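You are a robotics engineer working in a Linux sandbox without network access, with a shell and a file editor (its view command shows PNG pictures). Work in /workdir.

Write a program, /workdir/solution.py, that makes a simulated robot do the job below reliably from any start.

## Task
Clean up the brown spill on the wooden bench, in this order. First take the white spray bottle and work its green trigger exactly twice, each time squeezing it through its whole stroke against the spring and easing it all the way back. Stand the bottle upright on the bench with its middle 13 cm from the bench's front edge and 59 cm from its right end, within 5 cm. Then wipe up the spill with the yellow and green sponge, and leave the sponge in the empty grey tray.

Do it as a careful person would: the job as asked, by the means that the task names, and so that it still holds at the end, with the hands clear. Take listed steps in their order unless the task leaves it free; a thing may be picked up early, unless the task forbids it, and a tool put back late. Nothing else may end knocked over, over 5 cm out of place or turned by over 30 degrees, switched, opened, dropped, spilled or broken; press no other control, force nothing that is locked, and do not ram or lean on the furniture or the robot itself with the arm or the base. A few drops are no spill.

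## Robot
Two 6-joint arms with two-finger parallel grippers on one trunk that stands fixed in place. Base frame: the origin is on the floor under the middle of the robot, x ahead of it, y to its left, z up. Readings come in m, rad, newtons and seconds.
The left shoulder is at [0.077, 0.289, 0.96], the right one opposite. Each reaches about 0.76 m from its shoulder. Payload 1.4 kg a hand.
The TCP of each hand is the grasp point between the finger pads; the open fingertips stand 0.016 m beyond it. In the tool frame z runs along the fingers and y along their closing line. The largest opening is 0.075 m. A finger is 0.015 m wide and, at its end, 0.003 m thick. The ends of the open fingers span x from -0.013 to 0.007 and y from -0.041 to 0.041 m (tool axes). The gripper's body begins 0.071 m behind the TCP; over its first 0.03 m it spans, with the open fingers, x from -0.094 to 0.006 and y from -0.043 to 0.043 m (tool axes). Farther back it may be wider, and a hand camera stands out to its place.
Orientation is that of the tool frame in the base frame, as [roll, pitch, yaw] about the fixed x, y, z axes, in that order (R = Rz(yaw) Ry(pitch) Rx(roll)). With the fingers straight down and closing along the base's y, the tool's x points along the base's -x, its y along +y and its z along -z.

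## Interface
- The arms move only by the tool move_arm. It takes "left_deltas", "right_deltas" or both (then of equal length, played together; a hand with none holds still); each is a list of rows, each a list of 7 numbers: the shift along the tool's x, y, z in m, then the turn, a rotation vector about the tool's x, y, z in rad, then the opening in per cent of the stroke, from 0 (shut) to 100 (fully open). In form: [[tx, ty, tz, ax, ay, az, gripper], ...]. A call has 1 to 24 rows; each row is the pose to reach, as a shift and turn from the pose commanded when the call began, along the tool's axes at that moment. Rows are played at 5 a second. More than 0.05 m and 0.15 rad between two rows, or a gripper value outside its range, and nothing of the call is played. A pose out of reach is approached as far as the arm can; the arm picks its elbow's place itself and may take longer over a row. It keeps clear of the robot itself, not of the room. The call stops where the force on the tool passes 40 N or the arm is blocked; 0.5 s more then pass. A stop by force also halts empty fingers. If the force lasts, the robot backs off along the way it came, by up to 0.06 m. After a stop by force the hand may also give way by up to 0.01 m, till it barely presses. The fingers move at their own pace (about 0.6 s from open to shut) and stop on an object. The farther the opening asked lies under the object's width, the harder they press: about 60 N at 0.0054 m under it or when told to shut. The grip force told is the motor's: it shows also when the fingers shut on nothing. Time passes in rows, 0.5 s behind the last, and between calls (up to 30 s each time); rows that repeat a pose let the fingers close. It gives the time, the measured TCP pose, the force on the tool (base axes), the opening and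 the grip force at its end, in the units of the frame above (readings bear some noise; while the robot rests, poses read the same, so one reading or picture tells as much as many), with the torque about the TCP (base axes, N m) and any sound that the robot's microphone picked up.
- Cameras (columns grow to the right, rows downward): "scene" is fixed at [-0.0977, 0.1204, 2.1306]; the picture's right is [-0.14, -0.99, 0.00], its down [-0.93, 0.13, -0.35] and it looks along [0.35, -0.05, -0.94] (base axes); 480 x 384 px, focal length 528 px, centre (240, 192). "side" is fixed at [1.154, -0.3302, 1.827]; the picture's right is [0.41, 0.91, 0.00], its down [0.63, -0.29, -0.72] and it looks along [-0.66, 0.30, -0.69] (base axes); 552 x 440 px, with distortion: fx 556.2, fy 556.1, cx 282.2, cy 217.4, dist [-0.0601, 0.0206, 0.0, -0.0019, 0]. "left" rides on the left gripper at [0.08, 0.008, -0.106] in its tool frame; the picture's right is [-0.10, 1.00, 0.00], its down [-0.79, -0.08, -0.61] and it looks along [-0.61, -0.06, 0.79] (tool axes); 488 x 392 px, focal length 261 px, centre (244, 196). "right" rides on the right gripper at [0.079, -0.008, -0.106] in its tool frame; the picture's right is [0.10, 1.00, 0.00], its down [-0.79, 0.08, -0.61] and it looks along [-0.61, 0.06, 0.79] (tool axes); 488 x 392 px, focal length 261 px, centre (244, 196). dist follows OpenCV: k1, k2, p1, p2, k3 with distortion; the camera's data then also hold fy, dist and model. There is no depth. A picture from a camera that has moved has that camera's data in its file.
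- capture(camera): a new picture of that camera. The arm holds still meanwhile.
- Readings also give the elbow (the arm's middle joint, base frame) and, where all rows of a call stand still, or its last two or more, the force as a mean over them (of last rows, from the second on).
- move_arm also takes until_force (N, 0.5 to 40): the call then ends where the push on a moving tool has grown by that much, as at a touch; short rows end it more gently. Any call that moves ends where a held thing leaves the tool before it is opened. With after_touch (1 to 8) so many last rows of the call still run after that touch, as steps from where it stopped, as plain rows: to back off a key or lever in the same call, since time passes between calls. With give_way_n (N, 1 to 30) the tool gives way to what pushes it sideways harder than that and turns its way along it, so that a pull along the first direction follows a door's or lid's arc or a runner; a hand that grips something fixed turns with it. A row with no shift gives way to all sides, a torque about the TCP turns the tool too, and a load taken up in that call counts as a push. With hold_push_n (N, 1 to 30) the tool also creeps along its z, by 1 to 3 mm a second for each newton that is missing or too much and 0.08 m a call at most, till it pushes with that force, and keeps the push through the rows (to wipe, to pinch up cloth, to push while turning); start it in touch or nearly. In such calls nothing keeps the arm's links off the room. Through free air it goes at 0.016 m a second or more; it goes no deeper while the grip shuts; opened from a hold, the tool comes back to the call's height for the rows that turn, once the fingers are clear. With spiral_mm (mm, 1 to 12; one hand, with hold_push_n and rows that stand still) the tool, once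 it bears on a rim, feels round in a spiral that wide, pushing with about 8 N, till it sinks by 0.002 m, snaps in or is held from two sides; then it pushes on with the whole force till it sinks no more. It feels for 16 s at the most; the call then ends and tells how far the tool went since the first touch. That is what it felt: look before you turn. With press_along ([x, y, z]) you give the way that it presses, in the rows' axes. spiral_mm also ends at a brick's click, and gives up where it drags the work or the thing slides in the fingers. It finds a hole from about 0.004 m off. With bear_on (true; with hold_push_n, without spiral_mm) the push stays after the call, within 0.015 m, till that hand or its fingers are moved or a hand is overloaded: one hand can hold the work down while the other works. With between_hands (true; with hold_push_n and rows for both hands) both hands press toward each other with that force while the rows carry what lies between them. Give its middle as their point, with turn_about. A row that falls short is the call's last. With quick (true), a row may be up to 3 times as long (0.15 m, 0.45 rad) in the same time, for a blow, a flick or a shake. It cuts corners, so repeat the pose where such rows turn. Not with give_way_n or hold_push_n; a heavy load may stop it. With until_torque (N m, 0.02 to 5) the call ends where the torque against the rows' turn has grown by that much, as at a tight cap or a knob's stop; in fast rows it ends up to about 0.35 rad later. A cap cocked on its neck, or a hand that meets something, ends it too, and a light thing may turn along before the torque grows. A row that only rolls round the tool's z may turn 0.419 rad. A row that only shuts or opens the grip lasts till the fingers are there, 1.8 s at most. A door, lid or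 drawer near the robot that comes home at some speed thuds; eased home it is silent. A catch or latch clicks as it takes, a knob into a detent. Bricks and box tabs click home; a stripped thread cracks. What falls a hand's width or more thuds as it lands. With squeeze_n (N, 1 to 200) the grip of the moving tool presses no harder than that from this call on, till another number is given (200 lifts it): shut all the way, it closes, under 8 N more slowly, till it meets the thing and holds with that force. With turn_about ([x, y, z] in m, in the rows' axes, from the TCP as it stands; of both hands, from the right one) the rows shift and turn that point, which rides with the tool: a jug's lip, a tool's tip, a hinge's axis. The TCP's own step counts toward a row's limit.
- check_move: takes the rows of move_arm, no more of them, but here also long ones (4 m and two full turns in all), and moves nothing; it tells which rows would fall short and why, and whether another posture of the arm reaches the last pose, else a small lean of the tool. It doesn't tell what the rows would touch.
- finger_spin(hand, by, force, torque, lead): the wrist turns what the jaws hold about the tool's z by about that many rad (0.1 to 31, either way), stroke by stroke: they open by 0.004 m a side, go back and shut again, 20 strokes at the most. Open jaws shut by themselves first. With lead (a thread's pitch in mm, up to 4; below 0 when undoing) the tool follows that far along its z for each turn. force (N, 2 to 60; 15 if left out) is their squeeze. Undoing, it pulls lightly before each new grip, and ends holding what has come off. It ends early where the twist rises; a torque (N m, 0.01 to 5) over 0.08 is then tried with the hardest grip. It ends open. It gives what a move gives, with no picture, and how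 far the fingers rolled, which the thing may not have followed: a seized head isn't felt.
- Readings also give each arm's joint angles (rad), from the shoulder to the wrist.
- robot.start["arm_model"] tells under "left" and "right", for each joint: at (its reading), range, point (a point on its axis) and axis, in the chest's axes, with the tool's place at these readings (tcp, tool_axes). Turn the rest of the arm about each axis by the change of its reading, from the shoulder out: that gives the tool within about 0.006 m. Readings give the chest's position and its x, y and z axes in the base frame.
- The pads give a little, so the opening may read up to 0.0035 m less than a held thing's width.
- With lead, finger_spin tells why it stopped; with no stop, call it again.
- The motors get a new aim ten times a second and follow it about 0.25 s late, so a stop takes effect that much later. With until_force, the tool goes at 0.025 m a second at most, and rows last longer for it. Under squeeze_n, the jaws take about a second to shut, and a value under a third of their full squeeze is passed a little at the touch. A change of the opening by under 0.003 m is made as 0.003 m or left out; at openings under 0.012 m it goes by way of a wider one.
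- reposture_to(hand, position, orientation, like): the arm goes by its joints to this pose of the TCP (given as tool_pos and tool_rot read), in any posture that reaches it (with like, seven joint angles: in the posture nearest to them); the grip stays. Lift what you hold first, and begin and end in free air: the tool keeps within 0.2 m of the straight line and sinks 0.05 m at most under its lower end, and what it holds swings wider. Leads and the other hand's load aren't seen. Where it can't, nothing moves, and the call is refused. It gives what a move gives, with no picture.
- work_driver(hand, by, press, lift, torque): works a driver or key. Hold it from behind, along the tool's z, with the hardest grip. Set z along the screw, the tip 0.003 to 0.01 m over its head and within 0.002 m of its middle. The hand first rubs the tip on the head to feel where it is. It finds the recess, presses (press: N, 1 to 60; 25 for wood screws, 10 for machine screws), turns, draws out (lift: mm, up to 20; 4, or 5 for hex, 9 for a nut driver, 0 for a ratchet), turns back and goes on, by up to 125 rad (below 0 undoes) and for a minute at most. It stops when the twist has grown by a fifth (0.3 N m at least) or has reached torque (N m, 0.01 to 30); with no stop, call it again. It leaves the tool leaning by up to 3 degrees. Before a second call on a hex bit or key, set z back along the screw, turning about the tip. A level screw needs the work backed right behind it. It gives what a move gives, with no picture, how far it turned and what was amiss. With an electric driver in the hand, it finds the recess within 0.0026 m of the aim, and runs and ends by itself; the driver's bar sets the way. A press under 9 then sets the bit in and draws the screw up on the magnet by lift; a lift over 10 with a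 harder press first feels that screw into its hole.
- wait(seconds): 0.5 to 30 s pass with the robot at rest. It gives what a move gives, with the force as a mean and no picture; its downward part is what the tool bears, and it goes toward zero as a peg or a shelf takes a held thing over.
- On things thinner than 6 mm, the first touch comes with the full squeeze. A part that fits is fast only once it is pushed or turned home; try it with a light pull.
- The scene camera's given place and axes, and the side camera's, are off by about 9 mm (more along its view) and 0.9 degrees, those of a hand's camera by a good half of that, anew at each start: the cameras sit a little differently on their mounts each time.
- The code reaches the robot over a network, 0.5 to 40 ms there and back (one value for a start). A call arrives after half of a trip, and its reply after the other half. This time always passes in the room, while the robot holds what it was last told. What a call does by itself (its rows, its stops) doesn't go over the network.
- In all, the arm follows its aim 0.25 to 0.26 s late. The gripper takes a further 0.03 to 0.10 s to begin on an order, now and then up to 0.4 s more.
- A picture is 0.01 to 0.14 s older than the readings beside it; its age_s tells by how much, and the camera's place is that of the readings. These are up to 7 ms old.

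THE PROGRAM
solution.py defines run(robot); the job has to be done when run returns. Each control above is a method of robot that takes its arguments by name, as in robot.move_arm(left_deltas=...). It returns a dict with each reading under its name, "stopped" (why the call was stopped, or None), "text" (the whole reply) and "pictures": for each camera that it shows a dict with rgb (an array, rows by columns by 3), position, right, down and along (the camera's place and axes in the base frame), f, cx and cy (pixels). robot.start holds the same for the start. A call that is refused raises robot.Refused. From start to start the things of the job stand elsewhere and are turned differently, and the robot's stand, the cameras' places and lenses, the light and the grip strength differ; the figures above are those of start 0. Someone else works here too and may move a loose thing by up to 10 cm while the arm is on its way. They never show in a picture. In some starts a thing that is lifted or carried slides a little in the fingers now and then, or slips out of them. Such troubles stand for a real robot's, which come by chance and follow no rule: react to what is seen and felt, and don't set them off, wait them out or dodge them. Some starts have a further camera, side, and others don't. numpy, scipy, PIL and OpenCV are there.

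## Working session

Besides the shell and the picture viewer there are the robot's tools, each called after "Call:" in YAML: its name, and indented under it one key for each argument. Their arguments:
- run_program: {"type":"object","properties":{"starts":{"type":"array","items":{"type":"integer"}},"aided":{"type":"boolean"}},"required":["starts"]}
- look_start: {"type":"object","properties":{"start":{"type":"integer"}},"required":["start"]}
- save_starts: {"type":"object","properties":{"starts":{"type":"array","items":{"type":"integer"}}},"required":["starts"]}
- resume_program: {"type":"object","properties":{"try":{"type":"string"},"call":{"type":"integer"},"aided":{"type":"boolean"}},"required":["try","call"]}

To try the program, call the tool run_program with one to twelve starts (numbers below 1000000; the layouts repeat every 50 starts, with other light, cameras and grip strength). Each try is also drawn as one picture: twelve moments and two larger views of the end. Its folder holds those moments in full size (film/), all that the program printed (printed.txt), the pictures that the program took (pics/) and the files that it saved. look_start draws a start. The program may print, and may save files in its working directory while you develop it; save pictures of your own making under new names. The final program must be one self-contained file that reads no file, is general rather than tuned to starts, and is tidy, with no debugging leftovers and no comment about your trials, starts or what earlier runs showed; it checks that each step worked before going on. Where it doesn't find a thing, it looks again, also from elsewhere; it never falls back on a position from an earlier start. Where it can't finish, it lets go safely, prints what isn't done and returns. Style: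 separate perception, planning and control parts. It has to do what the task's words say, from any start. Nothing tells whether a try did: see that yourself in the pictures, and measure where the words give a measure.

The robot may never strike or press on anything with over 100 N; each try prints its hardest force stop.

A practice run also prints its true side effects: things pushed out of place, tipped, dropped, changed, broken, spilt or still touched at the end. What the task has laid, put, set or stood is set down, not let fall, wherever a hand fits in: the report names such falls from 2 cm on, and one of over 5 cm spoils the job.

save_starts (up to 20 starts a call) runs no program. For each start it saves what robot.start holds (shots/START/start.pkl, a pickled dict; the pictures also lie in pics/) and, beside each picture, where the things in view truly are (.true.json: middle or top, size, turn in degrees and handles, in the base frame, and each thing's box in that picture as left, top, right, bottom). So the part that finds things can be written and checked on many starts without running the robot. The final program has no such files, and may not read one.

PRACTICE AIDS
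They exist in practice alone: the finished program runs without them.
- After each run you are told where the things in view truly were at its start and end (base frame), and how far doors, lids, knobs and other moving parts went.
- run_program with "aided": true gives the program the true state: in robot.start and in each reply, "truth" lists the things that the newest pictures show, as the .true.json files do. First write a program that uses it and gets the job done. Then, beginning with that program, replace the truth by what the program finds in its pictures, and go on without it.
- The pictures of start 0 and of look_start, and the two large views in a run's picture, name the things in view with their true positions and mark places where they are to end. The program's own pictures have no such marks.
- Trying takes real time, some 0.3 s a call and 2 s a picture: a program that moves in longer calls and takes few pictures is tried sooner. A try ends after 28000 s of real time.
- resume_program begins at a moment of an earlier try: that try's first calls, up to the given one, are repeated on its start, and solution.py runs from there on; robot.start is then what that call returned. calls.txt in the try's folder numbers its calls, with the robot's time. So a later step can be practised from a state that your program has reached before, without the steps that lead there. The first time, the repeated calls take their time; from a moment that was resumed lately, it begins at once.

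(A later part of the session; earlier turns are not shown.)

```bash
cd /workdir && cat src/c_plan.py
```

```text
# ======================================================================================
# Planning
# ======================================================================================

JOINT_STIFFNESS = np.array([80.0, 80.0, 80.0, 10.0, 10.0, 10.0])    # N m per rad
OFFSET_SPREAD = rad([2.0, 2.0, 3.0, 4.0, 3.0, 3.0])
POSITION_SPREAD = 0.002
CAMERA_PLACE = np.array([0.08, 0.0, -0.106])


class Kinematics:
    """One arm's chain of six joints."""

    def __init__(self, model, chest):
        self.joints = [i for i, axis in enumerate(model["axis"]) if norm(axis) > 0.5]
        self.at = np.array(model["at"])[self.joints]
        self.limits = np.array(model["range"])[self.joints].T
        self.points = chest.apply(np.array(model["point"])[self.joints])
        axes = np.array(model["axis"])[self.joints] @ chest.R.T
        self.axes = axes / np.linalg.norm(axes, axis=1, keepdims=True)
        tool_axes = Rotation.from_matrix(np.array(model["tool_axes"]).T).as_matrix()
        self.tool = chest @ Pose(np.array(model["tcp"]), tool_axes)
        self.offsets, self.evidence = np.zeros(6), []
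        self.ready = np.array([0.0, 0.4, 1.5, 0.5, np.pi / 2, 0.0])

    def forward(self, angles):
        """The tool's true pose and the Jacobian (shift rows, then turn rows)."""
        return self.as_read(angles + self.offsets)

    def as_read(self, angles):
        """The same, as the robot reckons it from its motors."""
        chain, points, axes = ORIGIN, [], []
        for point, axis, change in zip(self.points, self.axes, angles - self.at):
            points.append(chain.apply(point))
            axes.append(chain.R @ axis)
            swing = turn(axis * change)
            chain = chain @ Pose(point - swing @ point, swing)
        tool = chain @ self.tool
        return tool, np.hstack([np.cross(axes, tool.p - np.array(points)), axes]).T

    def learn(self, angles, error, weight):
        """Fit the joints' offsets to all turns that have been seen between reading and truth."""
        self.evidence.append((self.as_read(angles)[1][3:], error, weight))
        shifts = self.as_read(self.at)[1][:3] / POSITION_SPREAD
        prior = rad(0.7) ** 2 * (shifts.T @ shifts + np.diag(OFFSET_SPREAD ** -2))
        offsets = self.offsets
        for scale in rad([6, 4, 2, 1.5, 1.5, 1.5]):
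            normal, pull = prior, np.zeros(6)
            for axes, error, weight in self.evidence:
                weighted = axes.T @ weight / (1 + (norm(error - axes @ offsets) / scale) ** 2) ** 2
                normal, pull = normal + weighted @ axes, pull + weighted @ error
            offsets = np.linalg.solve(normal, pull)
        self.offsets = offsets

    def solve(self, pose, start=None):
        """Joint angles that reach the pose, or None."""
        angles = self.ready if start is None else start
        weights = np.repeat([1.0, 0.2], 3)
        for _ in range(30):
            tool, jacobian = self.forward(angles)
            error = weights * np.append(pose.p - tool.p, turn_vector(pose.R @ tool.R.T))
            if norm(error) < 1e-4:
                return angles
            jacobian = weights[:, None] * jacobian
            step = jacobian.T @ np.linalg.solve(jacobian @ jacobian.T + 5e-5 * np.eye(6), error)
            angles = np.clip(angles + step * min(1, 0.6 / np.abs(step).max()), *self.limits)
        return None

    def heading_to(self, point):
        return heading_of(point - self.points[0])

    def braced(self, angles, load):
        """The angles to command so that the soft joints come to these under a downward load."""
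        return angles + load * self.forward(angles)[1][2] / JOINT_STIFFNESS

    def room(self, pose, load=0.0):
        """How far the joints stay from their limits at this pose (rad); below 0: out of reach."""
        angles = self.solve(pose)
        if angles is None:
            return -1.0
        both = np.array([angles, self.braced(angles, load)])
        stretched = np.array([0, 0, 0.25, 0, 0.2, 0])
        return float(np.minimum(both - self.limits[0] - stretched, self.limits[1] - both).min())


def lookout(target, heading, dip, distance, elevation=rad(15)):
    """The hand's pose that has the target before its camera, this far off the fingers' line."""
    offset = CAMERA_PLACE + distance * np.array([-np.sin(elevation), 0, np.cos(elevation)])
    return Pose.tool(target, heading, dip) @ Pose(-offset, np.eye(3))


def within_reach(arm, poses):
    return (pose for pose in poses if arm.room(pose) > 0.05)


def corner_lookouts(arm, corner):
    """Close views of a corner; steep ones along the bench's end depend least on the height."""
    choices = itertools.product(rad([-30, -45, -60]), rad(np.arange(40, 75, 5)))
    choices = sorted(choices, key=lambda choice: -np.sin(choice[0]) / np.tan(choice[1] - rad(12)))
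    target = corner + (0.01, 0.015, 0)
    return within_reach(arm, (lookout(target, *choice, 0.23, rad(12)) for choice in choices))


def bottle_lookouts(arm, site):
    """Views from high up, over the part of the bench that the right hand can reach."""
    for distance, shift in itertools.product((0.33, 0.42), (-0.13, -0.28, 0.02)):
        target = on_bench((site.front + 0.12, site.spill[1] + shift), COLLAR[2])
        yield from within_reach(arm, (lookout(target, rad(heading), rad(55), distance)
                                      for heading in (20, 55, -15)))


def bottle_close_ups(arm, bottle):
    """Close views from above the bottle's top, those that show it from its side first."""
    def awkwardness(choice):
        heading, dip = choice
        hidden = max(0.65 - abs(np.sin(heading - bottle.heading)), 0)
        return 10 * hidden + abs(heading - rad(20)) + 3 * (rad(45) - dip)

    choices = itertools.product(rad(np.arange(-40, 81, 15)), rad([45, 35]))
    target = on_bench(bottle.p, 0.24)
    return within_reach(arm, (lookout(target, *choice, 0.22)
                              for choice in sorted(choices, key=awkwardness)))


@dataclass
class Site:
    """The places that stay put."""

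    front: float
    right_end: float
    stain: np.ndarray

    @property
    def spill(self):
        return self.stain.mean(0)

    @property
    def goal(self):
        return on_bench((self.front + GOAL_FROM_FRONT, self.right_end + GOAL_FROM_RIGHT))

    @property
    def spraying(self):
        """The bottle beside the spill, aimed at it."""
        return Pose.upright(self.spill - 0.16 * along(SPRAY_HEADING), SPRAY_HEADING)


@dataclass(frozen=True, eq=False)
class Grip:
    """A way to take hold of the bottle."""

    tool: Pose          # in the bottle's frame
    opening: float      # on the way in
    width: float        # once shut

    def on(self, bottle):
        return Pose(bottle.apply(self.tool.p), turn(bottle.heading * UP) @ self.tool.R)

    def strain(self, arm, bottle):
        """Small where the arm has room to close in and lift, endless where it has none."""
        tool = self.on(bottle)
        if abs(heading_of(tool.R[:, 2])) > rad(110):
            return np.inf
        room = min(arm.room(tool, BOTTLE_WEIGHT), arm.room(tool.backed(STANDOFF)))
        return 0.04 / room if room > 0.04 else np.inf


def head_grip(heading, dip, ahead):
    return Grip(Pose.tool((ahead, 0, 0.252), rad(heading), rad(dip)), MAX_OPENING, 0.024)


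def neck_grip(heading):
    """From the side, narrow enough to pass between neck and trigger."""
    return Grip(Pose.tool((0, 0, 0.191), rad(heading), rad(10)), 0.053, 0.030)


BOTTLE_WEIGHT = 7.5
STANDOFF = 0.075
SPRAY_HEADING = rad(68)
SPRAY_GRIP = head_grip(0, 40, 0.0)
GRIPS = (SPRAY_GRIP, head_grip(0, 25, 0.0), head_grip(180, 40, 0.01), head_grip(180, 25, 0.01),
         neck_grip(90), neck_grip(-90))
PINCH = Grip(Pose.tool((0.016, 0.006, 0.199), rad(-90), rad(-5)), MAX_OPENING, 0.052)


class TurnPlanner:
    """Finds the fewest and easiest regrips at one spot that lead to the grip for spraying."""

    HEADINGS = rad(np.arange(0, 360, 10))
    REGRIP_COST = 1.5

    def __init__(self, arm, spot):
        self.arm = arm
        self.stands = [Pose.upright(spot, heading) for heading in self.HEADINGS]

    @cached_property
    def costs(self):
        """For each grip and each heading: the cost of standing the bottle so and going on."""
        strain = np.array([[grip.strain(self.arm, stand) for stand in self.stands]
                           for grip in GRIPS])
        onward = strain[0]
        for _ in range(2):
            carried = (strain + onward).min(1, keepdims=True)
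            onward = np.minimum(onward, (strain + self.REGRIP_COST + carried).min(0))
        return strain + onward

    def next_step(self, bottle):
        """The grip to take now, and where to stand the bottle with it (None: spray)."""
        if np.isfinite(SPRAY_GRIP.strain(self.arm, bottle)):
            return SPRAY_GRIP, None
        totals = np.array([[grip.strain(self.arm, bottle)] for grip in GRIPS]) + self.costs
        if not np.isfinite(totals.min()):
            raise Trouble("the bottle is out of reach")
        grip, stand = np.unravel_index(totals.argmin(), totals.shape)
        return GRIPS[grip], self.stands[stand]


def easiest_grip(arm, bottle):
    grip = min(GRIPS, key=lambda grip: grip.strain(arm, bottle))
    if not np.isfinite(grip.strain(arm, bottle)):
        raise Trouble("the bottle is out of reach")
    return grip


def easiest_stand(arm, grip, middle):
    """The bottle with its middle at this place, turned as suits the arm."""
    stands = (Pose.upright(middle - BOTTLE_MIDDLE[0] * along(heading), heading)
              for heading in TurnPlanner.HEADINGS)
    return min(stands, key=lambda stand: grip.strain(arm, stand))


SPONGE_DIP = rad(60)
SPONGE_GRIP = np.array([-0.008, 0.0, 0.027])
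WIPING_PUSH = 5.0
TRAY_FLOOR = 0.004


def sponge_tool(arm, sponge, load=0.0):
    """The hand's pose on the sponge, as steep as the reach allows; None if out of reach."""
    for dip in SPONGE_DIP - rad(np.arange(0, 16, 3)):
        tool = Pose.tool(sponge.apply(SPONGE_GRIP), sponge.heading, dip)
        if min(arm.room(tool, load), arm.room(tool.shifted(0.06 * UP))) > 0.03:
            return tool
    return None


def bench_lookouts(arm, site, ys):
    """Views of the bench from high up."""
    for distance, y in itertools.product((0.40, 0.30), ys):
        target = on_bench((site.front + 0.13, y))
        headings = arm.heading_to(target) + rad([0, -25, 25])
        yield from within_reach(arm, (lookout(target, heading, rad(62), distance)
                                      for heading in headings))


def close_ups(arm, target, distance, elevation=rad(15)):
    """Views of a place on the bench, the steepest first."""
    choices = itertools.product(rad([66, 58, 50, 42]), arm.heading_to(target) + rad([0, -25, 25]))
    return within_reach(arm, (lookout(target, heading, dip, distance, elevation)
                              for dip, heading in choices))


def sponge_to_hand(arm, sponge):
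    """The sponge's pose with its x axis pointing away from the arm."""
    ahead = arm.heading_to(sponge.p)
    return Pose.upright(sponge.p, ahead + wrap(sponge.heading - ahead, np.pi))


def wiping_path(arm, stain):
    """Poses of the sponge that sweep sideways over the stain, to and fro."""
    middle = stain.mean(0)
    frame = Pose.upright(middle, arm.heading_to(middle))
    ahead, across, _ = np.abs(frame.inverse().apply(stain)).max(0)
    ahead, across = max(ahead - 0.025, 0.008), across + 0.02
    offsets = [(-ahead, 1), (-ahead, -1), (0, 1), (ahead, -1), (ahead, 1), (0, -1), (0, 1), (0, 0)]
    return [Pose(frame.apply((x, side * across, 0)), frame.R) for x, side in offsets]


def place_in_tray(arm, tray):
    """The sponge's pose in the tray that leaves it and the fingers most room."""
    outline = np.vstack([rounded(0.09, 0.06, 0.008, 0), rounded(0.04, 0.09, 0.004, 0)])

    def clearance(heading):
        turned = Pose.upright(ORIGIN.p, heading - tray.heading).apply(outline)
        return (TRAY_SIZE / 2 - np.abs(turned).max(0))[:2].min()

    headings = arm.heading_to(tray.p) + rad(np.arange(-75, 76, 3))
    for heading in sorted(headings, key=clearance, reverse=True):
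        sponge = Pose.upright(tray.p + TRAY_FLOOR * UP, heading)
        if sponge_tool(arm, sponge):
            return sponge
    raise Trouble("the tray is out of reach")
```

```bash
cd /workdir && cat src/b_see.py
```

```text
# ======================================================================================
# Perception
# ======================================================================================

# ---- Pictures ----


def ramp(values, low, high):
    return np.clip((values - low) / (high - low), 0, 1).astype(np.float32)


def blur(image, sigma):
    return cv2.GaussianBlur(image, (0, 0), sigma)


def blobs(mask, least_area):
    """The connected patches of a mask as arrays of (column, row), the largest first."""
    _, labels, stats, _ = cv2.connectedComponentsWithStats(mask.astype(np.uint8))
    areas = stats[:, cv2.CC_STAT_AREA]
    keep = [i for i in np.argsort(-areas) if i > 0 and areas[i] >= least_area]
    return [np.argwhere(labels == i)[:, ::-1] for i in keep]


def fill_hull(image, pixels, value):
    corners = np.round(np.clip(pixels, -20000, 20000) * 16).astype(np.int32)
    cv2.fillConvexPoly(image, cv2.convexHull(corners), value, cv2.LINE_8, 4)


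def camera_pose(picture):
    axes = np.column_stack([picture["right"], picture["down"], picture["along"]])
    return Pose(np.array(picture["position"], float), Rotation.from_matrix(axes).as_matrix())


class View:
    """A picture with the pose of its camera, whose axes are right, down and along."""

    def __init__(self, picture, pose, gains=1.0):
        self.rgb = np.asarray(picture["rgb"], np.float32) * np.float32(gains)
        self.pose = pose
        self.focal = float(picture["f"])
        self.centre = np.array([picture["cx"], picture["cy"]]) - 0.5
        self.clear = np.ones(self.rgb.shape[:2], np.float32)

    def project(self, points):
        local = (np.asarray(points) - self.pose.p) @ self.pose.R
        return local[..., :2] / np.maximum(local[..., 2:], 0.01) * self.focal + self.centre

    def ray(self, pixel):
        return self.pose.R @ np.append((pixel - self.centre) / self.focal, 1.0)

    def at_height(self, pixel, z):
        """Where this pixel's ray meets a level plane, or None."""
        ray = self.ray(pixel)
        reach = (z - self.pose.p[2]) / ray[2]
        return self.pose.p + reach * ray if 0.03 < reach < 1.0 else None

    def pixels_per_metre(self, point):
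        return self.focal / max((point - self.pose.p) @ self.pose.R[:, 2], 0.03)

    def hide(self, corners):
        """Disregard what lies behind a convex body."""
        fill_hull(self.clear, self.project(corners), 0.0)

    @cached_property
    def chroma(self):
        """log(red / green) and log(green / blue): colour without brightness."""
        red, green, blue = cv2.split(np.log(blur(self.rgb, 0.7) + 8))
        return red - green, green - blue

    @cached_property
    def warmth(self):
        return self.chroma[0] + self.chroma[1]

    @cached_property
    def brightness(self):
        """Relative to the bench's wood."""
        level = blur(self.rgb[..., 1], 0.7)
        wood = level[(self.warmth > 0.22) & (self.warmth < 0.5) & (level > 70)]
        return level / (np.median(wood) if len(wood) > 500 else 170.0)

    @cached_property
    def green(self):
        """The share of each pixel that is green: at a rim, relative to the green beside it."""
        red, green, blue = cv2.split(blur(self.rgb, 0.5))
        sure = (green - np.maximum(red, blue)) / (green + 20) > 0.14
        excess = green - (red + blue) / 2
        beside = cv2.dilate(excess * sure, np.ones((5, 5), np.uint8))
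        rim = ramp(excess / np.maximum(beside, 1), 0.2, 0.8) * (beside > 0)
        return np.maximum(rim, cv2.erode(np.uint8(sure), np.ones((3, 3), np.uint8)))

    @cached_property
    def yellow(self):
        redder, less_blue = self.chroma
        return ramp(less_blue - redder, 0.30, 0.50) * ramp(redder, -0.2, -0.1)

    @cached_property
    def white(self):
        return ramp(np.abs(self.chroma).sum(0), 0.26, 0.18) * ramp(self.brightness, 0.3, 0.45)

    @cached_property
    def grey(self):
        return ramp(np.abs(self.chroma).sum(0), 0.24, 0.15) * ramp(self.brightness, 1.2, 1.0)


class TopView:
    """A level patch seen from straight above: rows run along its x, columns along its y."""

    def __init__(self, view, centre, half_size, cell=0.002, heading=0.0):
        self.cell = cell
        x, y = np.meshgrid(*(np.arange(-half, half, cell) for half in half_size), indexing="ij")
        self.points = Pose.upright(centre, heading).apply(np.dstack([x, y, 0 * x]))
        self.pixels = view.project(self.points).astype(np.float32)
        self.seen = self.sample(view.clear) > 0.99

    def sample(self, image):
        return cv2.remap(image, self.pixels, None, cv2.INTER_LINEAR)

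    def places(self, cells):
        return self.points[cells[:, 1], cells[:, 0]]

    def mean_beside(self, values, rows, columns):
        """For each cell, the mean in a box at these offsets from it; NaN if mostly unseen."""
        reach = np.abs([rows, columns]).max()
        box = np.zeros((2 * reach + 1,) * 2, np.float32)
        box[reach + rows[0]:reach + rows[1], reach + columns[0]:reach + columns[1]] = 1
        total, count = (cv2.filter2D(np.float32(image), -1, box, borderType=cv2.BORDER_CONSTANT)
                        for image in (values * self.seen, self.seen))
        return np.where(count > 0.45 * box.sum(), total / np.maximum(count, 1), np.nan)


# ---- Shapes: convex parts that are coloured, or plain and only hide what is behind them ----


@dataclass
class Part:
    corners: np.ndarray
    coloured: bool

    def far_to_near(self, eye):
        return [self]


@dataclass
class Split:
    """Two groups of parts with a plane between them, which settles which hides the other."""

    normal: tuple
    offset: float
    behind: object
    ahead: object

    def far_to_near(self, eye):
        order = (self.behind, self.ahead)
        far, near = order if eye @ self.normal > self.offset else order[::-1]
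        return far.far_to_near(eye) + near.far_to_near(eye)


@dataclass
class Shape:
    parts: object
    centre: tuple
    radius: float


def slab(profile, width, coloured):
    """A profile in x and z, drawn out along y."""
    corners = [(x, y, z) for x, z in profile for y in (-width / 2, width / 2)]
    return Part(np.array(corners), coloured)


def rounded(length, width, radius, z):
    """The outline of a level rectangle with round corners."""
    angles = np.repeat(np.arange(4) * np.pi / 2, 5) + np.tile(np.linspace(0, np.pi / 2, 5), 4)
    quarters = np.repeat([(1, 1), (-1, 1), (-1, -1), (1, -1)], 5, axis=0)
    outline = quarters * (length / 2 - radius, width / 2 - radius)
    outline += radius * np.column_stack([np.cos(angles), np.sin(angles)])
    return np.column_stack([outline, np.full(len(outline), z)])


def block(length, width, radius, bottom, top, coloured):
    return Part(np.vstack([rounded(length, width, radius, z) for z in (bottom, top)]), coloured)


def cylinder(radius, bottom, top, coloured):
    return block(2 * radius, 2 * radius, radius, bottom, top, coloured)


def bottle_shape():
    """The bottle from its shoulder up, green parts coloured. Origin: its foot; x: the nozzle."""
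    x_axis, z_axis = (1, 0, 0), (0, 0, 1)
    shoulder = np.vstack([rounded(0.07, 0.04, 0.02, 0.14), rounded(0.03, 0.03, 0.015, 0.18)])
    neck = Split(z_axis, 0.18, Part(shoulder, False), cylinder(0.0155, 0.18, 0.2056, False))
    cap = Split(z_axis, 0.2235, cylinder(0.0163, 0.2056, 0.2235, True),
                cylinder(0.010, 0.2235, 0.237, True))
    trigger = Split(
        z_axis, 0.22,
        slab([(0.0408, 0.22), (0.0478, 0.22), (0.044, 0.1997), (0.0398, 0.1997)], 0.012, True),
        slab([(0.040, 0.246), (0.0334, 0.244), (0.0408, 0.22), (0.0478, 0.22)], 0.012, True))
    under_head = Split(x_axis, 0.03, Split(z_axis, 0.2056, neck, cap), trigger)
    head = slab([(-0.018, 0.235), (0.005, 0.236), (0.046, 0.2476), (0.046, 0.27), (-0.018, 0.27)],
                0.025, False)
    tail = slab([(-0.018, 0.235), (-0.018, 0.27), (-0.026, 0.268), (-0.033, 0.26),
                 (-0.044, 0.228), (-0.039, 0.224)], 0.025, False)
    nozzle = slab([(0.046, 0.251), (0.059, 0.251), (0.059, 0.266), (0.046, 0.266)], 0.015, True)
    middle = Split((-0.28, 0, 1), 0.2346, under_head, head)
    parts = Split(x_axis, 0.046, Split(x_axis, -0.018, tail, middle), nozzle)
    return Shape(parts, (0.012, 0, 0.228), 0.075)


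BOTTLE = bottle_shape()
BOTTLE_MIDDLE = np.array([0.005, 0.0, 0.135])
COLLAR = np.array([0.0, 0.0, 0.216])
SPONGE_SIZE = np.array([0.09, 0.06, 0.032])
SPONGE = Shape(block(0.09, 0.06, 0.008, 0.0, 0.032, True), (0, 0, 0.016), 0.085)
TRAY_SIZE = np.array([0.15, 0.11, 0.045])
TRAY = Shape(block(0.15, 0.11, 0.008, 0.0, 0.045, True), (0, 0, 0.022), 0.135)


# ---- Fitting a shape to a colour mask ----


class Fitter:
    """Compares a shape with a mask, in a square cut-out around a place."""

    FINE = 3

    def __init__(self, view, mask, shape, place, size=110):
        self.view, self.shape = view, shape
        span = 2 * shape.radius * view.pixels_per_metre(place)
        self.size = int(min(size, span))
        self.zoom = self.size / span
        self.corner = view.project(place) - span / 2
        self.metres_per_cell = 2 * shape.radius / self.size
        self.mask = self.cut(mask)
        self.clear = (self.cut(view.clear) > 0.99).astype(np.float32)

    def cut(self, image):
        shift = -self.corner * self.zoom
        matrix = np.array([[self.zoom, 0, shift[0]], [0, self.zoom, shift[1]]])
        return cv2.warpAffine(blur(image, 0.35 / self.zoom), matrix, (self.size, self.size))

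    def draw(self, pose, coloured=True):
        canvas = np.zeros((self.size * self.FINE,) * 2, np.uint8)
        for part in self.shape.parts.far_to_near(pose.inverse().apply(self.view.pose.p)):
            cells = (self.view.project(pose.apply(part.corners)) - self.corner) * self.zoom
            fill_hull(canvas, (cells + 0.5) * self.FINE - 0.5, 255 * (part.coloured == coloured))
        small = cv2.resize(canvas, (self.size, self.size), interpolation=cv2.INTER_AREA)
        return small * self.clear / 255

    def refine(self, guess, spread, blurs):
        """The best pose near the guess; spread is its uncertainty (3 shifts, 3 turns)."""
        pivot = guess.apply(self.shape.centre)

        def moved(change):
            swing = turn(change[3:])
            return Pose(pivot + change[:3] + swing @ (guess.p - pivot), swing @ guess.R)

        steps = self.metres_per_cell * np.repeat([0.7, 1.5 / self.shape.radius], 3)
        prior = 1 / np.square(spread)
        change = np.zeros(6)
        for sigma in blurs:
            def drawn(offset):
                return blur(self.draw(moved(change + offset)), sigma).ravel()

            error = blur(self.mask * self.clear, sigma).ravel() - drawn(0)
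            slopes = np.array([(drawn(e) - drawn(-e)) / (2 * e.sum()) for e in np.diag(steps)])
            weighted = slopes * 0.2 * sigma / (1 + (error / 0.3) ** 2)
            change += np.linalg.solve(weighted @ slopes.T + np.diag(prior),
                                      weighted @ error - prior * change)
        return moved(change)

    def judge(self, pose):
        drawn = self.draw(pose)
        rim = cv2.dilate(drawn, np.ones((7, 7), np.uint8)) * self.clear
        shared = np.minimum(drawn, self.mask).sum()
        overlap = shared / max(np.maximum(drawn, self.mask * rim).sum(), 1.0)
        return Sighting(pose, overlap, (2 * shared - drawn.sum()) * self.metres_per_cell ** 2)


@dataclass
class Sighting:
    pose: Pose
    overlap: float      # of shape and mask, 0 to 1
    evidence: float     # area that agrees less area that does not, in square metres


COARSE_TO_FINE = (6, 6, 4, 4, 3, 2, 2, 1.5, 1, 1)
ROUGH = (0.03, 0.03, 0.015, rad(4), rad(4), rad(25))
NEAR = (0.012, 0.012, 0.008, rad(4), rad(4), rad(8))


def track_bottle(view, guess, spread=NEAR):
    """The bottle near where it is expected, or None."""
    fitter = Fitter(view, view.green, BOTTLE, guess.apply(BOTTLE.centre), size=140)
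    found = fitter.judge(fitter.refine(guess, spread, (10, 8) + COARSE_TO_FINE + (1,)))
    return found if found.overlap > 0.55 and found.evidence > 0.6e-4 else None


def find_bottle(view):
    """The standing bottle anywhere in the picture, or None."""
    sightings = []
    for blob in blobs(view.green * view.clear > 0.5, 15)[:10]:
        collar = view.at_height(blob.mean(0), BENCH_Z + COLLAR[2])
        if collar is None or len(blob) > (0.06 * view.pixels_per_metre(collar)) ** 2:
            continue
        fitter = Fitter(view, view.green, BOTTLE, collar, size=64)
        white = fitter.cut(view.white)
        target = blur(fitter.mask * fitter.clear, 2)
        guesses = [Pose.upright(on_bench(collar), rad(h)) for h in range(0, 360, 15)]
        guesses.sort(key=lambda pose: np.square(target - blur(fitter.draw(pose), 2)).sum())
        for guess in guesses[:5]:
            found = fitter.judge(fitter.refine(guess, ROUGH, (4, 3, 2, 2, 1.5, 1, 1)))
            plain = fitter.draw(found.pose, coloured=False)
            if found.overlap > 0.5 and (plain * white).sum() > 0.6 * plain.sum():
                sightings.append(found)
    if not sightings:
        return None
    best = track_bottle(view, max(sightings, key=lambda found: found.evidence).pose)
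    return best if best and best.evidence > 3.5e-4 and best.pose.lean < rad(12) else None


def fit_flat_thing(view, mask, shape, places, least_overlap):
    """The best fit of a thing that lies on the bench at one of these places, or None."""
    sightings = []
    for place in places:
        fitter = Fitter(view, mask, shape, on_bench(place, shape.centre[2]), size=70)
        for heading in (-60, 0, 60):
            guess = Pose.upright(on_bench(place), rad(heading))
            sightings.append(fitter.judge(fitter.refine(guess, ROUGH, (5, 5, 4, 3, 2, 2, 1))))
    if not sightings:
        return None
    rough = max(sightings, key=lambda found: found.overlap).pose
    guess = Pose.upright(on_bench(rough.p), rough.heading)
    fitter = Fitter(view, mask, shape, guess.apply(shape.centre))
    found = fitter.judge(fitter.refine(guess, ROUGH, COARSE_TO_FINE))
    whole = view.project(found.pose.apply(shape.parts.corners)).round().astype(int)
    inside = np.all((whole >= 0) & (whole < view.clear.shape[::-1]), axis=1)
    plausible = abs(found.pose.p[2] - BENCH_Z) < 0.035 and found.pose.lean < rad(12)
    return found if found.overlap > least_overlap and plausible and inside.mean() > 0.7 else None


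def find_sponge(view, front_x):
    mask = np.maximum(view.green, view.yellow)
    mask = cv2.morphologyEx(mask, cv2.MORPH_CLOSE, np.ones((5, 5), np.uint8))
    places = []
    for blob in blobs(mask * view.clear > 0.5, 150)[:6]:
        place = view.at_height(blob.mean(0), BENCH_Z + SPONGE_SIZE[2] / 2)
        if place is not None and -0.03 < place[0] - front_x < 0.36:
            if 0.002 < len(blob) / view.pixels_per_metre(place) ** 2 < 0.013:
                places.append(place)
    return fit_flat_thing(view, mask, SPONGE, places, 0.8)


def find_tray(view, front_x):
    top = TopView(view, (front_x + 0.16, 0.1, BENCH_Z + 0.025), (0.2, 0.7), cell=0.005)
    grey = top.sample(view.grey) * top.seen * (top.points[..., 0] > front_x)
    contrast = blur(grey, 6) - blur(grey, 18)
    peaks = (contrast == cv2.dilate(contrast, np.ones((15, 15), np.uint8))) & (contrast > 0.25)
    places = top.points[peaks][np.argsort(-contrast[peaks])][:4]
    mask = cv2.morphologyEx(view.grey, cv2.MORPH_CLOSE, np.ones((5, 5), np.uint8))
    return fit_flat_thing(view, mask, TRAY, places, 0.75)


def find_stain(view, centre, half_size):
    """The points of a patch of the bench that are browner than its wood, and the share seen."""
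    top = TopView(view, on_bench(centre), half_size)
    warmth, redder = top.sample(view.warmth), top.sample(view.chroma[0])
    colourful = cv2.dilate(np.maximum(view.green, view.yellow), np.ones((7, 7), np.uint8))
    bare = top.seen & (top.sample(colourful) < 0.5) & (top.sample(view.brightness) > 0.55)
    wood = bare & (warmth > 0.18)
    if wood.sum() < 200:
        return [], 0.0
    brown = (bare & (warmth > np.percentile(warmth[wood], 35) + 0.17)
             & (redder > np.percentile(redder[wood], 35) + 0.06))
    return [top.places(blob) for blob in blobs(brown, 5)], float(top.seen.mean())


def find_corner(view, centre, half_size):
    """The front right corner of the bench within a patch, or None."""
    best, corner = 1.0, None
    for skew in rad(np.arange(-9, 10, 3)):
        top = TopView(view, on_bench(centre), half_size, heading=skew)
        level = top.sample(view.brightness)
        warm = top.seen & (top.sample(view.warmth) > 0.12)
        if warm.sum() < 500:
            return None
        wood = ramp(level / np.percentile(level[warm], 85), 0.55, 0.8) * warm
        front = top.mean_beside(wood, (0, 5), (0, 25)) - top.mean_beside(wood, (-5, 0), (0, 25))
        end = top.mean_beside(wood, (0, 25), (0, 5)) - top.mean_beside(wood, (0, 25), (-5, 0))
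        inside = top.mean_beside(wood, (0, 35), (0, 35))
        score = np.where((np.minimum(front, end) > 0.55) & (inside > 0.75), front + end, 0)
        if score.max() > best:
            best, corner = score.max(), top.points.reshape(-1, 3)[score.argmax()]
    return corner


# ---- The hand cameras, calibrated against their own fingers and the room's edges ----

FINGERTIP = np.array([0.0057, 0.0393, 0.016])
FINGER = np.array([(0.008, -0.002, 0.018), (0.008, 0.005, 0.018), (-0.004, -0.002, 0.018),
                   (0.007, 0.024, -0.04), (0.007, 0.028, -0.06), (0.007, -0.002, -0.06),
                   (-0.05, -0.002, -0.04), (-0.08, -0.002, -0.06)])
PALM = np.array([(x, y, z) for x in (0.008, -0.09) for y in (-0.07, 0.07) for z in (-0.057, -0.1)])


def finger_corners(opening):
    """The corners of both fingers in the tool frame."""
    finger = FINGER + (0, opening / 2, 0)
    return finger, finger * (1, -1, 1)


def find_fingertip(level, expected):
    """The end of a dark finger that comes from below, to a fraction of a pixel, or None."""
    left, top = np.round(expected - (28, 28)).astype(int)
    window = cv2.resize(level[top:top + 64, left:left + 56], None, fx=4, fy=4)
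    dark, light = np.percentile(window, 4), np.percentile(window, 60)
    fingers = blobs(window < (dark + light) / 2, 1000)
    if not fingers or light < 1.5 * dark:
        return None
    columns, rows = fingers[0].T
    end = rows.min()
    width = np.count_nonzero(rows == end + 40) / 4
    if end < 4 or rows.max() < window.shape[0] - 1 or not 10.5 < width < 17.5:
        return None
    return np.array([left + (columns[rows < end + 16].mean() + 0.5) / 4, top + end / 4]) - 0.5


def find_straight_edges(view):
    """For each straight edge, the normal of its plane through the camera, and its length."""
    grey = np.uint8(255 * np.sqrt(np.clip(view.rgb.mean(2) / 255, 0, 1)))
    lines = cv2.createLineSegmentDetector().detect(grey)[0]
    clear = cv2.erode(view.clear, np.ones((9, 9), np.uint8))
    for first, last in [] if lines is None else lines.reshape(-1, 2, 2):
        column, row = ((first + last) / 2).astype(int)
        if norm(last - first) > 15 and clear[row, column]:
            normal = np.cross(view.ray(first), view.ray(last))
            yield normal / norm(normal), min(norm(last - first), 120)


def misalignment(view):
    """The small turn that squares a view with the room, and its weight (3 x 3), or None.

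    The plane of an edge that runs along an axis of the room has its normal square to that axis.
    """
    edges = list(find_straight_edges(view))
    if len(edges) < 10:
        return None
    normals, lengths = (np.array(column) for column in zip(*edges))
    trials = Rotation.from_rotvec(rad(list(itertools.product(np.arange(-9, 10, 1.5), repeat=3))))
    misfit = np.abs(trials.as_matrix() @ normals.T).min(1)
    votes = np.exp(-np.square(misfit / rad(1.2))) @ lengths
    swing = trials[np.argmax(votes * np.exp(-np.square(trials.magnitude() / rad(20))))].as_matrix()
    for scale in rad([1.5, 1.2, 1.0, 0.8, 0.6, 0.6]):
        turned = normals @ swing.T
        axes = np.eye(3)[np.abs(turned).argmin(1)]
        errors, slopes = (turned * axes).sum(1), np.cross(turned, axes)
        weighted = slopes.T * lengths / (1 + np.square(errors / scale)) ** 2
        support = weighted @ slopes
        swing = turn(-np.linalg.solve(support + np.eye(3), weighted @ errors)) @ swing
    if np.linalg.eigvalsh(support)[0] < 40:
        return None
    return turn_vector(swing), np.linalg.inv(np.eye(3) + 50 * np.linalg.inv(support))


class HandCamera:
    """Learns its true place on the hand and its colour cast."""

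    LESSONS = 5

    def __init__(self, picture, tool):
        self.given_mount = self.mount = tool.inverse() @ camera_pose(picture)
        self.brightest = np.zeros(picture["rgb"].shape[:2], np.float32)
        self.greys = []
        self.gains = np.ones(3)

    def calibrate(self, picture):
        """Learn from a picture with open, empty fingers."""
        if len(self.greys) < self.LESSONS:
            view = View(picture, self.given_mount)
            palm = view.rgb[-65:-10, 150:330].mean((0, 1))
            self.greys.append(palm / palm.mean())
            self.gains = 1 / np.mean(self.greys, axis=0)
            self.find_mount(view)

    def find_mount(self, view):
        """Place the camera by the fingertips; over several pictures only the fingers stay dark."""
        self.brightest = np.maximum(self.brightest, view.rgb.max(2))
        tips = np.array([FINGERTIP, FINGERTIP * (1, -1, 1)])
        pixels = [find_fingertip(self.brightest, pixel) for pixel in view.project(tips)]
        if any(pixel is None for pixel in pixels):
            return
        rays = [view.ray(pixel) / norm(view.ray(pixel)) for pixel in pixels]
        across = [np.eye(3) - np.outer(ray, ray) for ray in rays]
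        place = np.linalg.solve(sum(across), sum(a @ tip for a, tip in zip(across, tips)))
        if norm(place - self.given_mount.p) < 0.015:
            self.mount = Pose(place, self.given_mount.R)

    def view(self, picture, tool, opening):
        view = View(picture, tool @ self.mount, self.gains)
        for corners in (*finger_corners(opening), PALM):
            view.hide(tool.apply(corners))
        return view
```

```bash
cd /workdir && cat devwrap.py lg.py nv.py build.sh; python lg.py runs/011_start1 76 90 l; tail -20 runs/011_start1/printed.txt
```

```text
import pickle as _pickle, traceback as _tb
class _Rec:
    def __init__(s,robot): s._r=robot; s.start=robot.start; s.Refused=robot.Refused; s.log=[('start',{},dict(robot.start))]; s.notes=[]
    def __getattr__(s,n):
        def f(**k):
            rep=getattr(s._r,n)(**k); s.log.append((n,k,dict(rep)))
            if rep.get('stopped'): print('   #STOP',len(s.log)-1,rep['stopped'])
            for line in rep.get('text','').split('\n'):
                if not line.startswith(('t:','left_','right_','chest','taken','left joints','right joints')): print('   #',len(s.log)-1,line[:200])
            return rep
        return f
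def _truth(name):
    for n,k,r in _REC.log[::-1]:
        for t in r.get('truth') or []:
            if t['name']==name: return t
def _plain(x):
    if isinstance(x,Pose): return ('Pose',x.p,x.R)
    if isinstance(x,Sighting): return ('Sighting',x.pose.p,x.pose.R,x.overlap,x.evidence)
    if isinstance(x,View): return ('View',x.pose.p,x.pose.R,x.rgb.clip(0,255).astype(np.uint8),x.clear>0.5,x.focal,x.centre)
    if isinstance(x,(list,tuple)): return [_plain(y) for y in x]
    return x if isinstance(x,(int,float,str,np.ndarray,type(None))) else str(type(x))
_depth=[0]
def _spy(name):
    f=globals()[name]
    def g(*a):
        _depth[0]+=1
        try: out=f(*a)
        finally: _depth[0]-=1
        if _depth[0]==0: _REC.notes.append((len(_REC.log)-1,name,_plain(a),_plain(out)))
        return out
    globals()[name]=g
for _n in ('track_bottle','find_bottle','find_sponge','find_tray','find_stain','find_corner'): _spy(_n)
_run=run
def run(robot):
    global _REC
    np.set_printoptions(suppress=True,precision=4,linewidth=200)
    _REC=_Rec(robot)
    try: _run(_REC)
    except Exception: _tb.print_exc(file=__import__('sys').stdout)
    finally:
        for n,k,r in _REC.log[1:]:
            if 'pictures' in r: r['pictures']={c:{a:b for a,b in p.items() if a!='rgb'} for c,p in (r['pictures'] or {}).items()}
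        _pickle.dump(_REC.log,open('log.pkl','wb')); _pickle.dump(_REC.notes,open('notes.pkl','wb'))
import pickle,sys,numpy as np
np.set_printoptions(suppress=True,precision=4,linewidth=220)
log=pickle.load(open(sys.argv[1]+'/log.pkl','rb')); lo,hi=int(sys.argv[2]),int(sys.argv[3]); hands=sys.argv[4] if len(sys.argv)>4 else 'lr'
for i,(n,k,r) in enumerate(log):
    if not lo<=i<=hi: continue
    s=f'{i} {n[:4]} '+' '.join(f'{a[0]}{len(b)}' if a.endswith('deltas') else f'{a}={b}' for a,b in k.items())
    if 'left_tool_pos' in r:
        s+=f" t={r['t']}"
        for h in ('left','right'):
            if h[0] in hands: s+=f" |{h[0]} {np.array(r[h+'_tool_pos'])} w={r[h+'_gripper_width']} ff={r[h+'_finger_force']} F={np.round(r.get(h+'_mean force',r[h+'_force']),1)}"
    for t in r.get('truth') or []:
        if t['name']=='spray bottle': s+=f" B{t['centre']} tilt{t['tilt']} foot{t['foot_top_z'][0]}"
        if t['name']=='spray bottle trigger': s+=f" trig{t['now']}"
        if t['name']=='sponge': s+=f" S{t['centre']}"
    if r.get('stopped'): s+=' STOP '+r['stopped'][:60]
    print(s)
"""nv.py run out ncols scale [from [to]] : montage of the program's looks with the fits drawn in"""
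from lib import *
import json
run,out,n,sc=sys.argv[1],sys.argv[2],int(sys.argv[3]),float(sys.argv[4])
lo=int(sys.argv[5]) if len(sys.argv)>5 else 0; hi=int(sys.argv[6]) if len(sys.argv)>6 else 10**6
def unview(v):
    V=View({'rgb':v[3],'f':v[5],'cx':v[6][0]+.5,'cy':v[6][1]+.5},Pose(v[1],v[2])); V.clear=v[4].astype(np.float32); return V
notes=pickle.load(open(run+'/notes.pkl','rb')); log=pickle.load(open(run+'/log.pkl','rb'))
ims=[]
for i,name,a,o in notes:
    if not lo<=i<=hi: continue
    V=unview(a[0]); img=V.rgb[...,::-1].astype(np.uint8).copy(); txt=f'{i} {name}'
    t={x['name']:x for x in log[i][2].get('truth') or []}
    if isinstance(o,tuple) and o[0]=='Sighting':
        P=Pose(o[1],o[2]); sh={'find_sponge':SPONGE,'find_tray':TRAY}.get(name,BOTTLE); overlay(V,sh,P,img)
        txt+=f' o={o[3]:.2f} e={o[4]*1e4:.1f}'
        s=f'{i} {name} {np.round(P.apply(sh.centre),3)} h={np.degrees(P.heading):.0f} lean={np.degrees(P.lean):.1f} o={o[3]:.2f} e={o[4]*1e4:.1f}'
        if sh is BOTTLE and 'spray bottle trigger' in t:
            s+=f' pivot err {np.round(1000*(P.apply((0.0362,0,0.248))-t["spray bottle trigger"]["pivot"]))}'
            if 'spray bottle' in t: s+=f' dh={np.degrees(wrap(P.heading-rad(t["spray bottle"]["yaw"]+180))):.0f} tilt={t["spray bottle"]["tilt"]}'
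        if sh is SPONGE and 'sponge' in t: s+=f' err {np.round(1000*(P.apply(sh.centre)-t["sponge"]["centre"]))}'
        if sh is TRAY and 'fittings tray' in t: s+=f' err {np.round(1000*(P.apply(sh.centre)-t["fittings tray"]["centre"]))}'
        print(s)
    elif name=='find_corner' and o is not None:
        cv2.circle(img,tuple(V.project(o).astype(int)),5,(0,0,255),1); print(i,name,o)
    elif name=='find_stain':
        for p in o[0]:
            for q in V.project(p)[::3].astype(int): cv2.circle(img,tuple(q),0,(255,0,255),-1)
        print(i,name,[(len(p),np.round(p.mean(0)[:2],3)) for p in o[0]][:4],round(o[1],2))
    else: print(i,name,o); txt+=' NONE'
    img=cv2.resize(img,None,fx=sc,fy=sc,interpolation=cv2.INTER_AREA if sc<1 else cv2.INTER_CUBIC); cv2.putText(img,txt,(5,img.shape[0]-8),0,0.55,(0,255,255),2); ims.append(img)
H=max(i.shape[0] for i in ims); W=max(i.shape[1] for i in ims); ims=[cv2.copyMakeBorder(i,0,H-i.shape[0],0,W-i.shape[1],0) for i in ims]
while len(ims)%n: ims.append(ims[0]*0)
cv2.imwrite(out,np.vstack([np.hstack(ims[i:i+n]) for i in range(0,len(ims),n)]))
#!/bin/bash
cd /workdir; cat src/a_head.py src/b_see.py src/c_plan.py src/d_ctl.py src/e_job.py > solution.py
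[ "$1" = final ] || cat devwrap.py >> solution.py
python -c "import ast;ast.parse(open('solution.py').read())"
76 move l10 t=142.5 |l [0.4909 0.0821 0.8484] w=0.0722 ff=0.0 F=[-5.8  3.6  0.3] trig-0.0 B[0.496, -0.307, 0.855] tilt0 foot0.72 S[0.521, 0.062, 0.736]
77 capt camera=left trig-0.0 B[0.496, -0.307, 0.855] tilt0 foot0.72 S[0.521, 0.062, 0.736]
78 move l6 t=144.4 |l [0.4706 0.078  0.8178] w=0.0722 ff=0.1 F=[ 5.1 -2.  -1.2] trig-0.0 B[0.496, -0.307, 0.855] tilt0 foot0.72 S[0.521, 0.062, 0.736]
79 move l2 t=145.3 |l [0.4716 0.0756 0.8226] w=0.0722 ff=0.1 F=[ 2.7 -1.1 -2.8] trig-0.0 B[0.496, -0.307, 0.855] tilt0 foot0.72 S[0.521, 0.062, 0.736]
80 capt camera=left trig-0.0 B[0.496, -0.307, 0.855] tilt0 foot0.72 S[0.521, 0.062, 0.736]
81 move l4 t=146.8 |l [0.4863 0.0689 0.7934] w=0.0722 ff=0.0 F=[-5.4  2.5 -0.2] trig-0.0 B[0.496, -0.307, 0.855] tilt0 foot0.72 S[0.521, 0.062, 0.736]
82 move l2 t=147.7 |l [0.4896 0.0699 0.7903] w=0.0722 ff=0.1 F=[-4.1  1.9  0.8] trig-0.0 B[0.496, -0.307, 0.855] tilt0 foot0.72 S[0.521, 0.062, 0.736]
83 capt camera=left trig-0.0 B[0.496, -0.307, 0.855] tilt0 foot0.72 S[0.521, 0.062, 0.736]
84 move l5 t=149.4 |l [0.5076 0.0664 0.7561] w=0.0722 ff=0.1 F=[-4.6  1.9  1.5] trig-0.0 B[0.496, -0.307, 0.855] tilt0 foot0.72 S[0.521, 0.062, 0.736]
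85 move l2 t=150.3 |l [0.5091 0.0655 0.7527] w=0.0722 ff=0.0 F=[-4.2  2.   1.4] trig-0.0 B[0.496, -0.307, 0.855] tilt0 foot0.72 S[0.521, 0.062, 0.736]
86 move l9 squeeze_n=12 t=154.5 |l [0.5144 0.0629 0.755 ] w=0.0396 ff=5.0 F=[-2.4  0.9  1.6] trig-0.0 B[0.496, -0.307, 0.855] tilt0 foot0.72 S[0.524, 0.062, 0.737] STOP stopped in row 8 (left hand): the held thing left the tool; 
stroke 0.0526 26.4 click
goal error [ 0.0057 -0.0004  0.1328]
   #STOP 86 stopped in row 8 (left hand): the held thing left the tool; the commanded pose is now the measured one
   # 86 stopped in row 8 (left hand): the held thing left the tool; the commanded pose is now the measured one
Traceback (most recent call last):
  File "solution.py", line 1411, in run
    try: _run(_REC)
         ~~~~^^^^^^
  File "solution.py", line 1369, in run
    sponge.take()
    ~~~~~~~~~~~^^
  File "solution.py", line 1306, in take
    hand.set_opening(0.04, step=0.005, squeeze_n=12)
    ~~~~~~~~~~~~~~~~^^^^^^^^^^^^^^^^^^^^^^^^^^^^^^^^
  File "solution.py", line 1066, in set_opening
    self.play([(self.command, value) for value in openings], **options)
    ~~~~~~~~~^^^^^^^^^^^^^^^^^^^^^^^^^^^^^^^^^^^^^^^^^^^^^^^^^^^^^^^^^^
  File "solution.py", line 1047, in play
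    raise Setback(f"the {self.name} hand was stopped: {reply['stopped']}")
<run_path>.Setback: the left hand was stopped: stopped in row 8 (left hand): the held thing left the tool; the commanded pose is now the measured one
```

```bash
cd /workdir && cat > solution.py <<'E'
import numpy as np
def run(robot):
    def show(tag,r):
        t={x['name']:x for x in r.get('truth') or []}
        print(tag,r['t'],r['left_tool_pos'],r['left_gripper_width'],r['left_finger_force'],r['left_force'],r['stopped'],t.get('sponge'))
    print(list(robot.start.keys()))
    r=robot.move_arm(left_deltas=[[0]*6+[0.040/0.075*100]]*3,squeeze_n=200); show('fast 40',r)
    r=robot.wait(seconds=1); show('wait',r)
    r=robot.move_arm(left_deltas=[[0]*6+[0.034/0.075*100]]*3); show('34',r)
    r=robot.move_arm(left_deltas=[[0]*6+[0.028/0.075*100]]*3); show('28',r)
    r=robot.move_arm(left_deltas=[[0]*6+[0.02/0.075*100]]*3); show('20',r)
    robot.capture(camera='left')
    r=robot.move_arm(left_deltas=[[0]*6+[0.0/0.075*100]]*3); show('0',r)
    robot.capture(camera='left')
    r=robot.move_arm(left_deltas=[[0]*6+[0.072/0.075*100]]*3); show('open',r)
    r=robot.move_arm(left_deltas=[[0]*6+[0]]*3,squeeze_n=8); show('0 sq8',r)
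    r=robot.wait(seconds=1); show('wait',r)
    robot.capture(camera='left')
E
ls runs/011_start1; sed -n 80,90p runs/011_start1/calls.txt
```

```text
calls.txt
film
film.png
log.pkl
notes.pkl
pics
printed.txt
solution.py
80 145.4 s capture
81 146.8 s move_arm
82 147.7 s move_arm
83 147.8 s capture
84 149.4 s move_arm
85 150.3 s move_arm
86 154.5 s move_arm
```

Call:
resume_program:
  try: "011_start1"
  call: 85
  aided: true

```text
start 1: the program ran to its end; ended at 170 s after 12 calls; force stops 0; side effects: sponge is still touched; sponge was laid on the spill, not wiped over it; picture: runs/012_start1/film.png
truly, at the start (base frame, m): spray bottle trigger middle [0.59, -0.19, 0.945], turned to -0.0 degrees (shut 0.0, open 20.0); spray bottle middle [0.563, -0.214, 0.855], turned -139.0 degrees; bench front strip top [0.5, 0.0, 0.72], turned -90.0 degrees; sponge middle [0.521, 0.062, 0.736]; fittings tray middle [0.528, 0.36, 0.742], turned 64.0 degrees
truly, at the end (base frame, m): spray bottle trigger middle [0.531, -0.319, 0.945], turned to -0.0 degrees (shut 0.0, open 20.0); spray bottle middle [0.496, -0.307, 0.855], turned 161.0 degrees; bench front strip top [0.5, 0.0, 0.72], turned -90.0 degrees; sponge middle [0.528, 0.06, 0.737]; fittings tray middle [0.528, 0.36, 0.742], turned 64.0 degrees; screwdriver battery middle [0.721, 0.26, 0.741], turned 8.0 degrees; padded batten middle [0.8, -0.005, 0.743], turned -91.0 degrees; cordless screwdriver middle [0.711, 0.336, 0.741], turned 8.0 degrees; screwdriver reverse button middle [0.707, 0.358, 0.763], slid to -0.0 (shut 0.0, open 0.003); screwdriver forward button middle [0.704, 0.38, 0.763], slid to -0.0 (shut 0.0, open 0.003); screwdriver bit holder middle [0.697, 0.43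, 0.741], turned to 0.0 degrees (shut 0.0, open 360.0); left door panel middle [0.796, -0.275, 0.78], turned 1.0 degrees
truly, parts that move: spray bottle trigger turns from 0 (shut) to 20 (open) degrees: -0 at the start, -0 to 20 on the way, -0 at the end; screwdriver reverse button slides from 0 (shut) to 3 (open) mm: -0 at the start, -0 to -0 on the way, -0 at the end; screwdriver forward button slides from 0 (shut) to 3 (open) mm: -0 at the start, -0 to -0 on the way, -0 at the end; screwdriver bit holder turns from 0 (shut) to 360 (open) degrees: 0 at the start, 0 to 0 on the way, 0 at the end
.0, -0.2, 0.8] stopped in row 2 (left hand): the held thing left the tool; the commanded pose is now the measured one {'name': 'sponge', 'centre': [0.523, 0.063, 0.737], 'corners': [[0.574, 0.078, 0.723], [0.493, 0.106, 0.725], [0.473, 0.046, 0.725], [0.555, 0.02, 0.739]], 'top_z': 0.753}
wait 153.4 [0.5118, 0.0633, 0.7549] 0.0398 6.1 [-0.5, -0.3, 1.7] None {'name': 'sponge', 'centre': [0.523, 0.063, 0.737], 'corners': [[0.574, 0.078, 0.723], [0.493, 0.106, 0.725], [0.473, 0.046, 0.725], [0.555, 0.02, 0.739]], 'top_z': 0.753}
34 154.0 [0.5123, 0.0631, 0.7556] 0.0314 8.4 [0.9, -0.3, 0.5] stopped in row 2 (left hand): the held thing left the tool; the commanded pose is now the measured one {'name': 'sponge', 'centre': [0.523, 0.062, 0.737], 'corners': [[0.574, 0.079, 0.724], [0.495, 0.106, 0.727], [0.475, 0.045, 0.727], [0.554, 0.019, 0.724]], 'top_z': 0.754}
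28 155.2 [0.5128, 0.0623, 0.7575] 0.0281 9.1 [-0.5, -0.4, 0.6] stopped in row 2 (left hand): the held thing left the tool; the commanded pose is now the measured one {'name': 'sponge', 'centre': [0.524, 0.062, 0.738], 'corners': [[0.574, 0.079, 0.725], [0.497, 0.105, 0.728], [0.476, 0.044, 0.728], [0.554, 0.019, 0.724]], 'top_z': 0.756}
20 156.9 [0.5131, 0.0615, 0.7587] 0.0216 13.2 [-0.5, 0.9, 1.3] stopped in row 3 (left hand): the held thing left the tool; the commanded pose is now the measured one {'name': 'sponge', 'centre': [0.524, 0.062, 0.738], 'corners': [[0.573, 0.08, 0.725], [0.499, 0.104, 0.73], [0.478, 0.044, 0.73], [0.554, 0.019, 0.725]], 'top_z': 0.757}
0 162.9 [0.5151, 0.0609, 0.7631] 0.006 26.1 [0.1, -0.1, 1.2] None {'name': 'sponge', 'centre': [0.526, 0.061, 0.74], 'corners': [[0.574, 0.08, 0.731], [0.496, 0.097, 0.731], [0.48, 0.051, 0.732], [0.552, 0.018, 0.725]], 'top_z': 0.762}
open 164.4 [0.5148, 0.0606, 0.7629] 0.0725 0.1 [0.6, -0.2, 1.3] None {'name': 'sponge', 'centre': [0.526, 0.061, 0.736], 'corners': [[0.578, 0.076, 0.723], [0.493, 0.103, 0.737], [0.475, 0.046, 0.723], [0.56, 0.019, 0.723]], 'top_z': 0.752}
0 sq8 168.6 [0.5163, 0.06, 0.7639] 0.0276 5.2 [-1.5, 1.2, 2.1] None {'name': 'sponge', 'centre': [0.528, 0.06, 0.737], 'corners': [[0.578, 0.077, 0.724], [0.496, 0.104, 0.727], [0.477, 0.042, 0.727], [0.56, 0.018, 0.724]], 'top_z': 0.755}
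wait 170.1 [0.5164, 0.0597, 0.7641] 0.0276 5.3 [0.1, 0.5, 2.1] None {'name': 'sponge', 'centre': [0.528, 0.06, 0.737], 'corners': [[0.578, 0.077, 0.724], [0.496, 0.104, 0.728], [0.477, 0.042, 0.727], [0.56, 0.018, 0.724]], 'top_z': 0.755}
```

```bash
cd /workdir && cut -c1-200 runs/012_start1/printed.txt | head -4; ls runs/012_start1/pics; python - <<'E'
import cv2,glob,numpy as np
fs=sorted(glob.glob('runs/012_start1/pics/*left*.png'))[-3:]
cv2.imwrite('v/m1.png',np.hstack([cv2.imread(f) for f in fs]))
E
```

```text
['stopped', 'text', 't', 'left_tool_pos', 'left_tool_rot', 'left_force', 'left_wrist_torque', 'left_gripper_width', 'left_finger_force', 'left_joint angles', 'left_elbow', 'right_tool_pos', 'right_too
fast 40 151.8 [0.5118, 0.0633, 0.7548] 0.0398 6.3 [1.0, -0.2, 0.8] stopped in row 2 (left hand): the held thing left the tool; the commanded pose is now the measured one {'name': 'sponge', 'centre': [
wait 153.4 [0.5118, 0.0633, 0.7549] 0.0398 6.1 [-0.5, -0.3, 1.7] None {'name': 'sponge', 'centre': [0.523, 0.063, 0.737], 'corners': [[0.574, 0.078, 0.723], [0.493, 0.106, 0.725], [0.473, 0.046, 0.725
34 154.0 [0.5123, 0.0631, 0.7556] 0.0314 8.4 [0.9, -0.3, 0.5] stopped in row 2 (left hand): the held thing left the tool; the commanded pose is now the measured one {'name': 'sponge', 'centre': [0.523
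114_left.json
114_left.png
117_left.json
117_left.png
121_left.json
121_left.png
```

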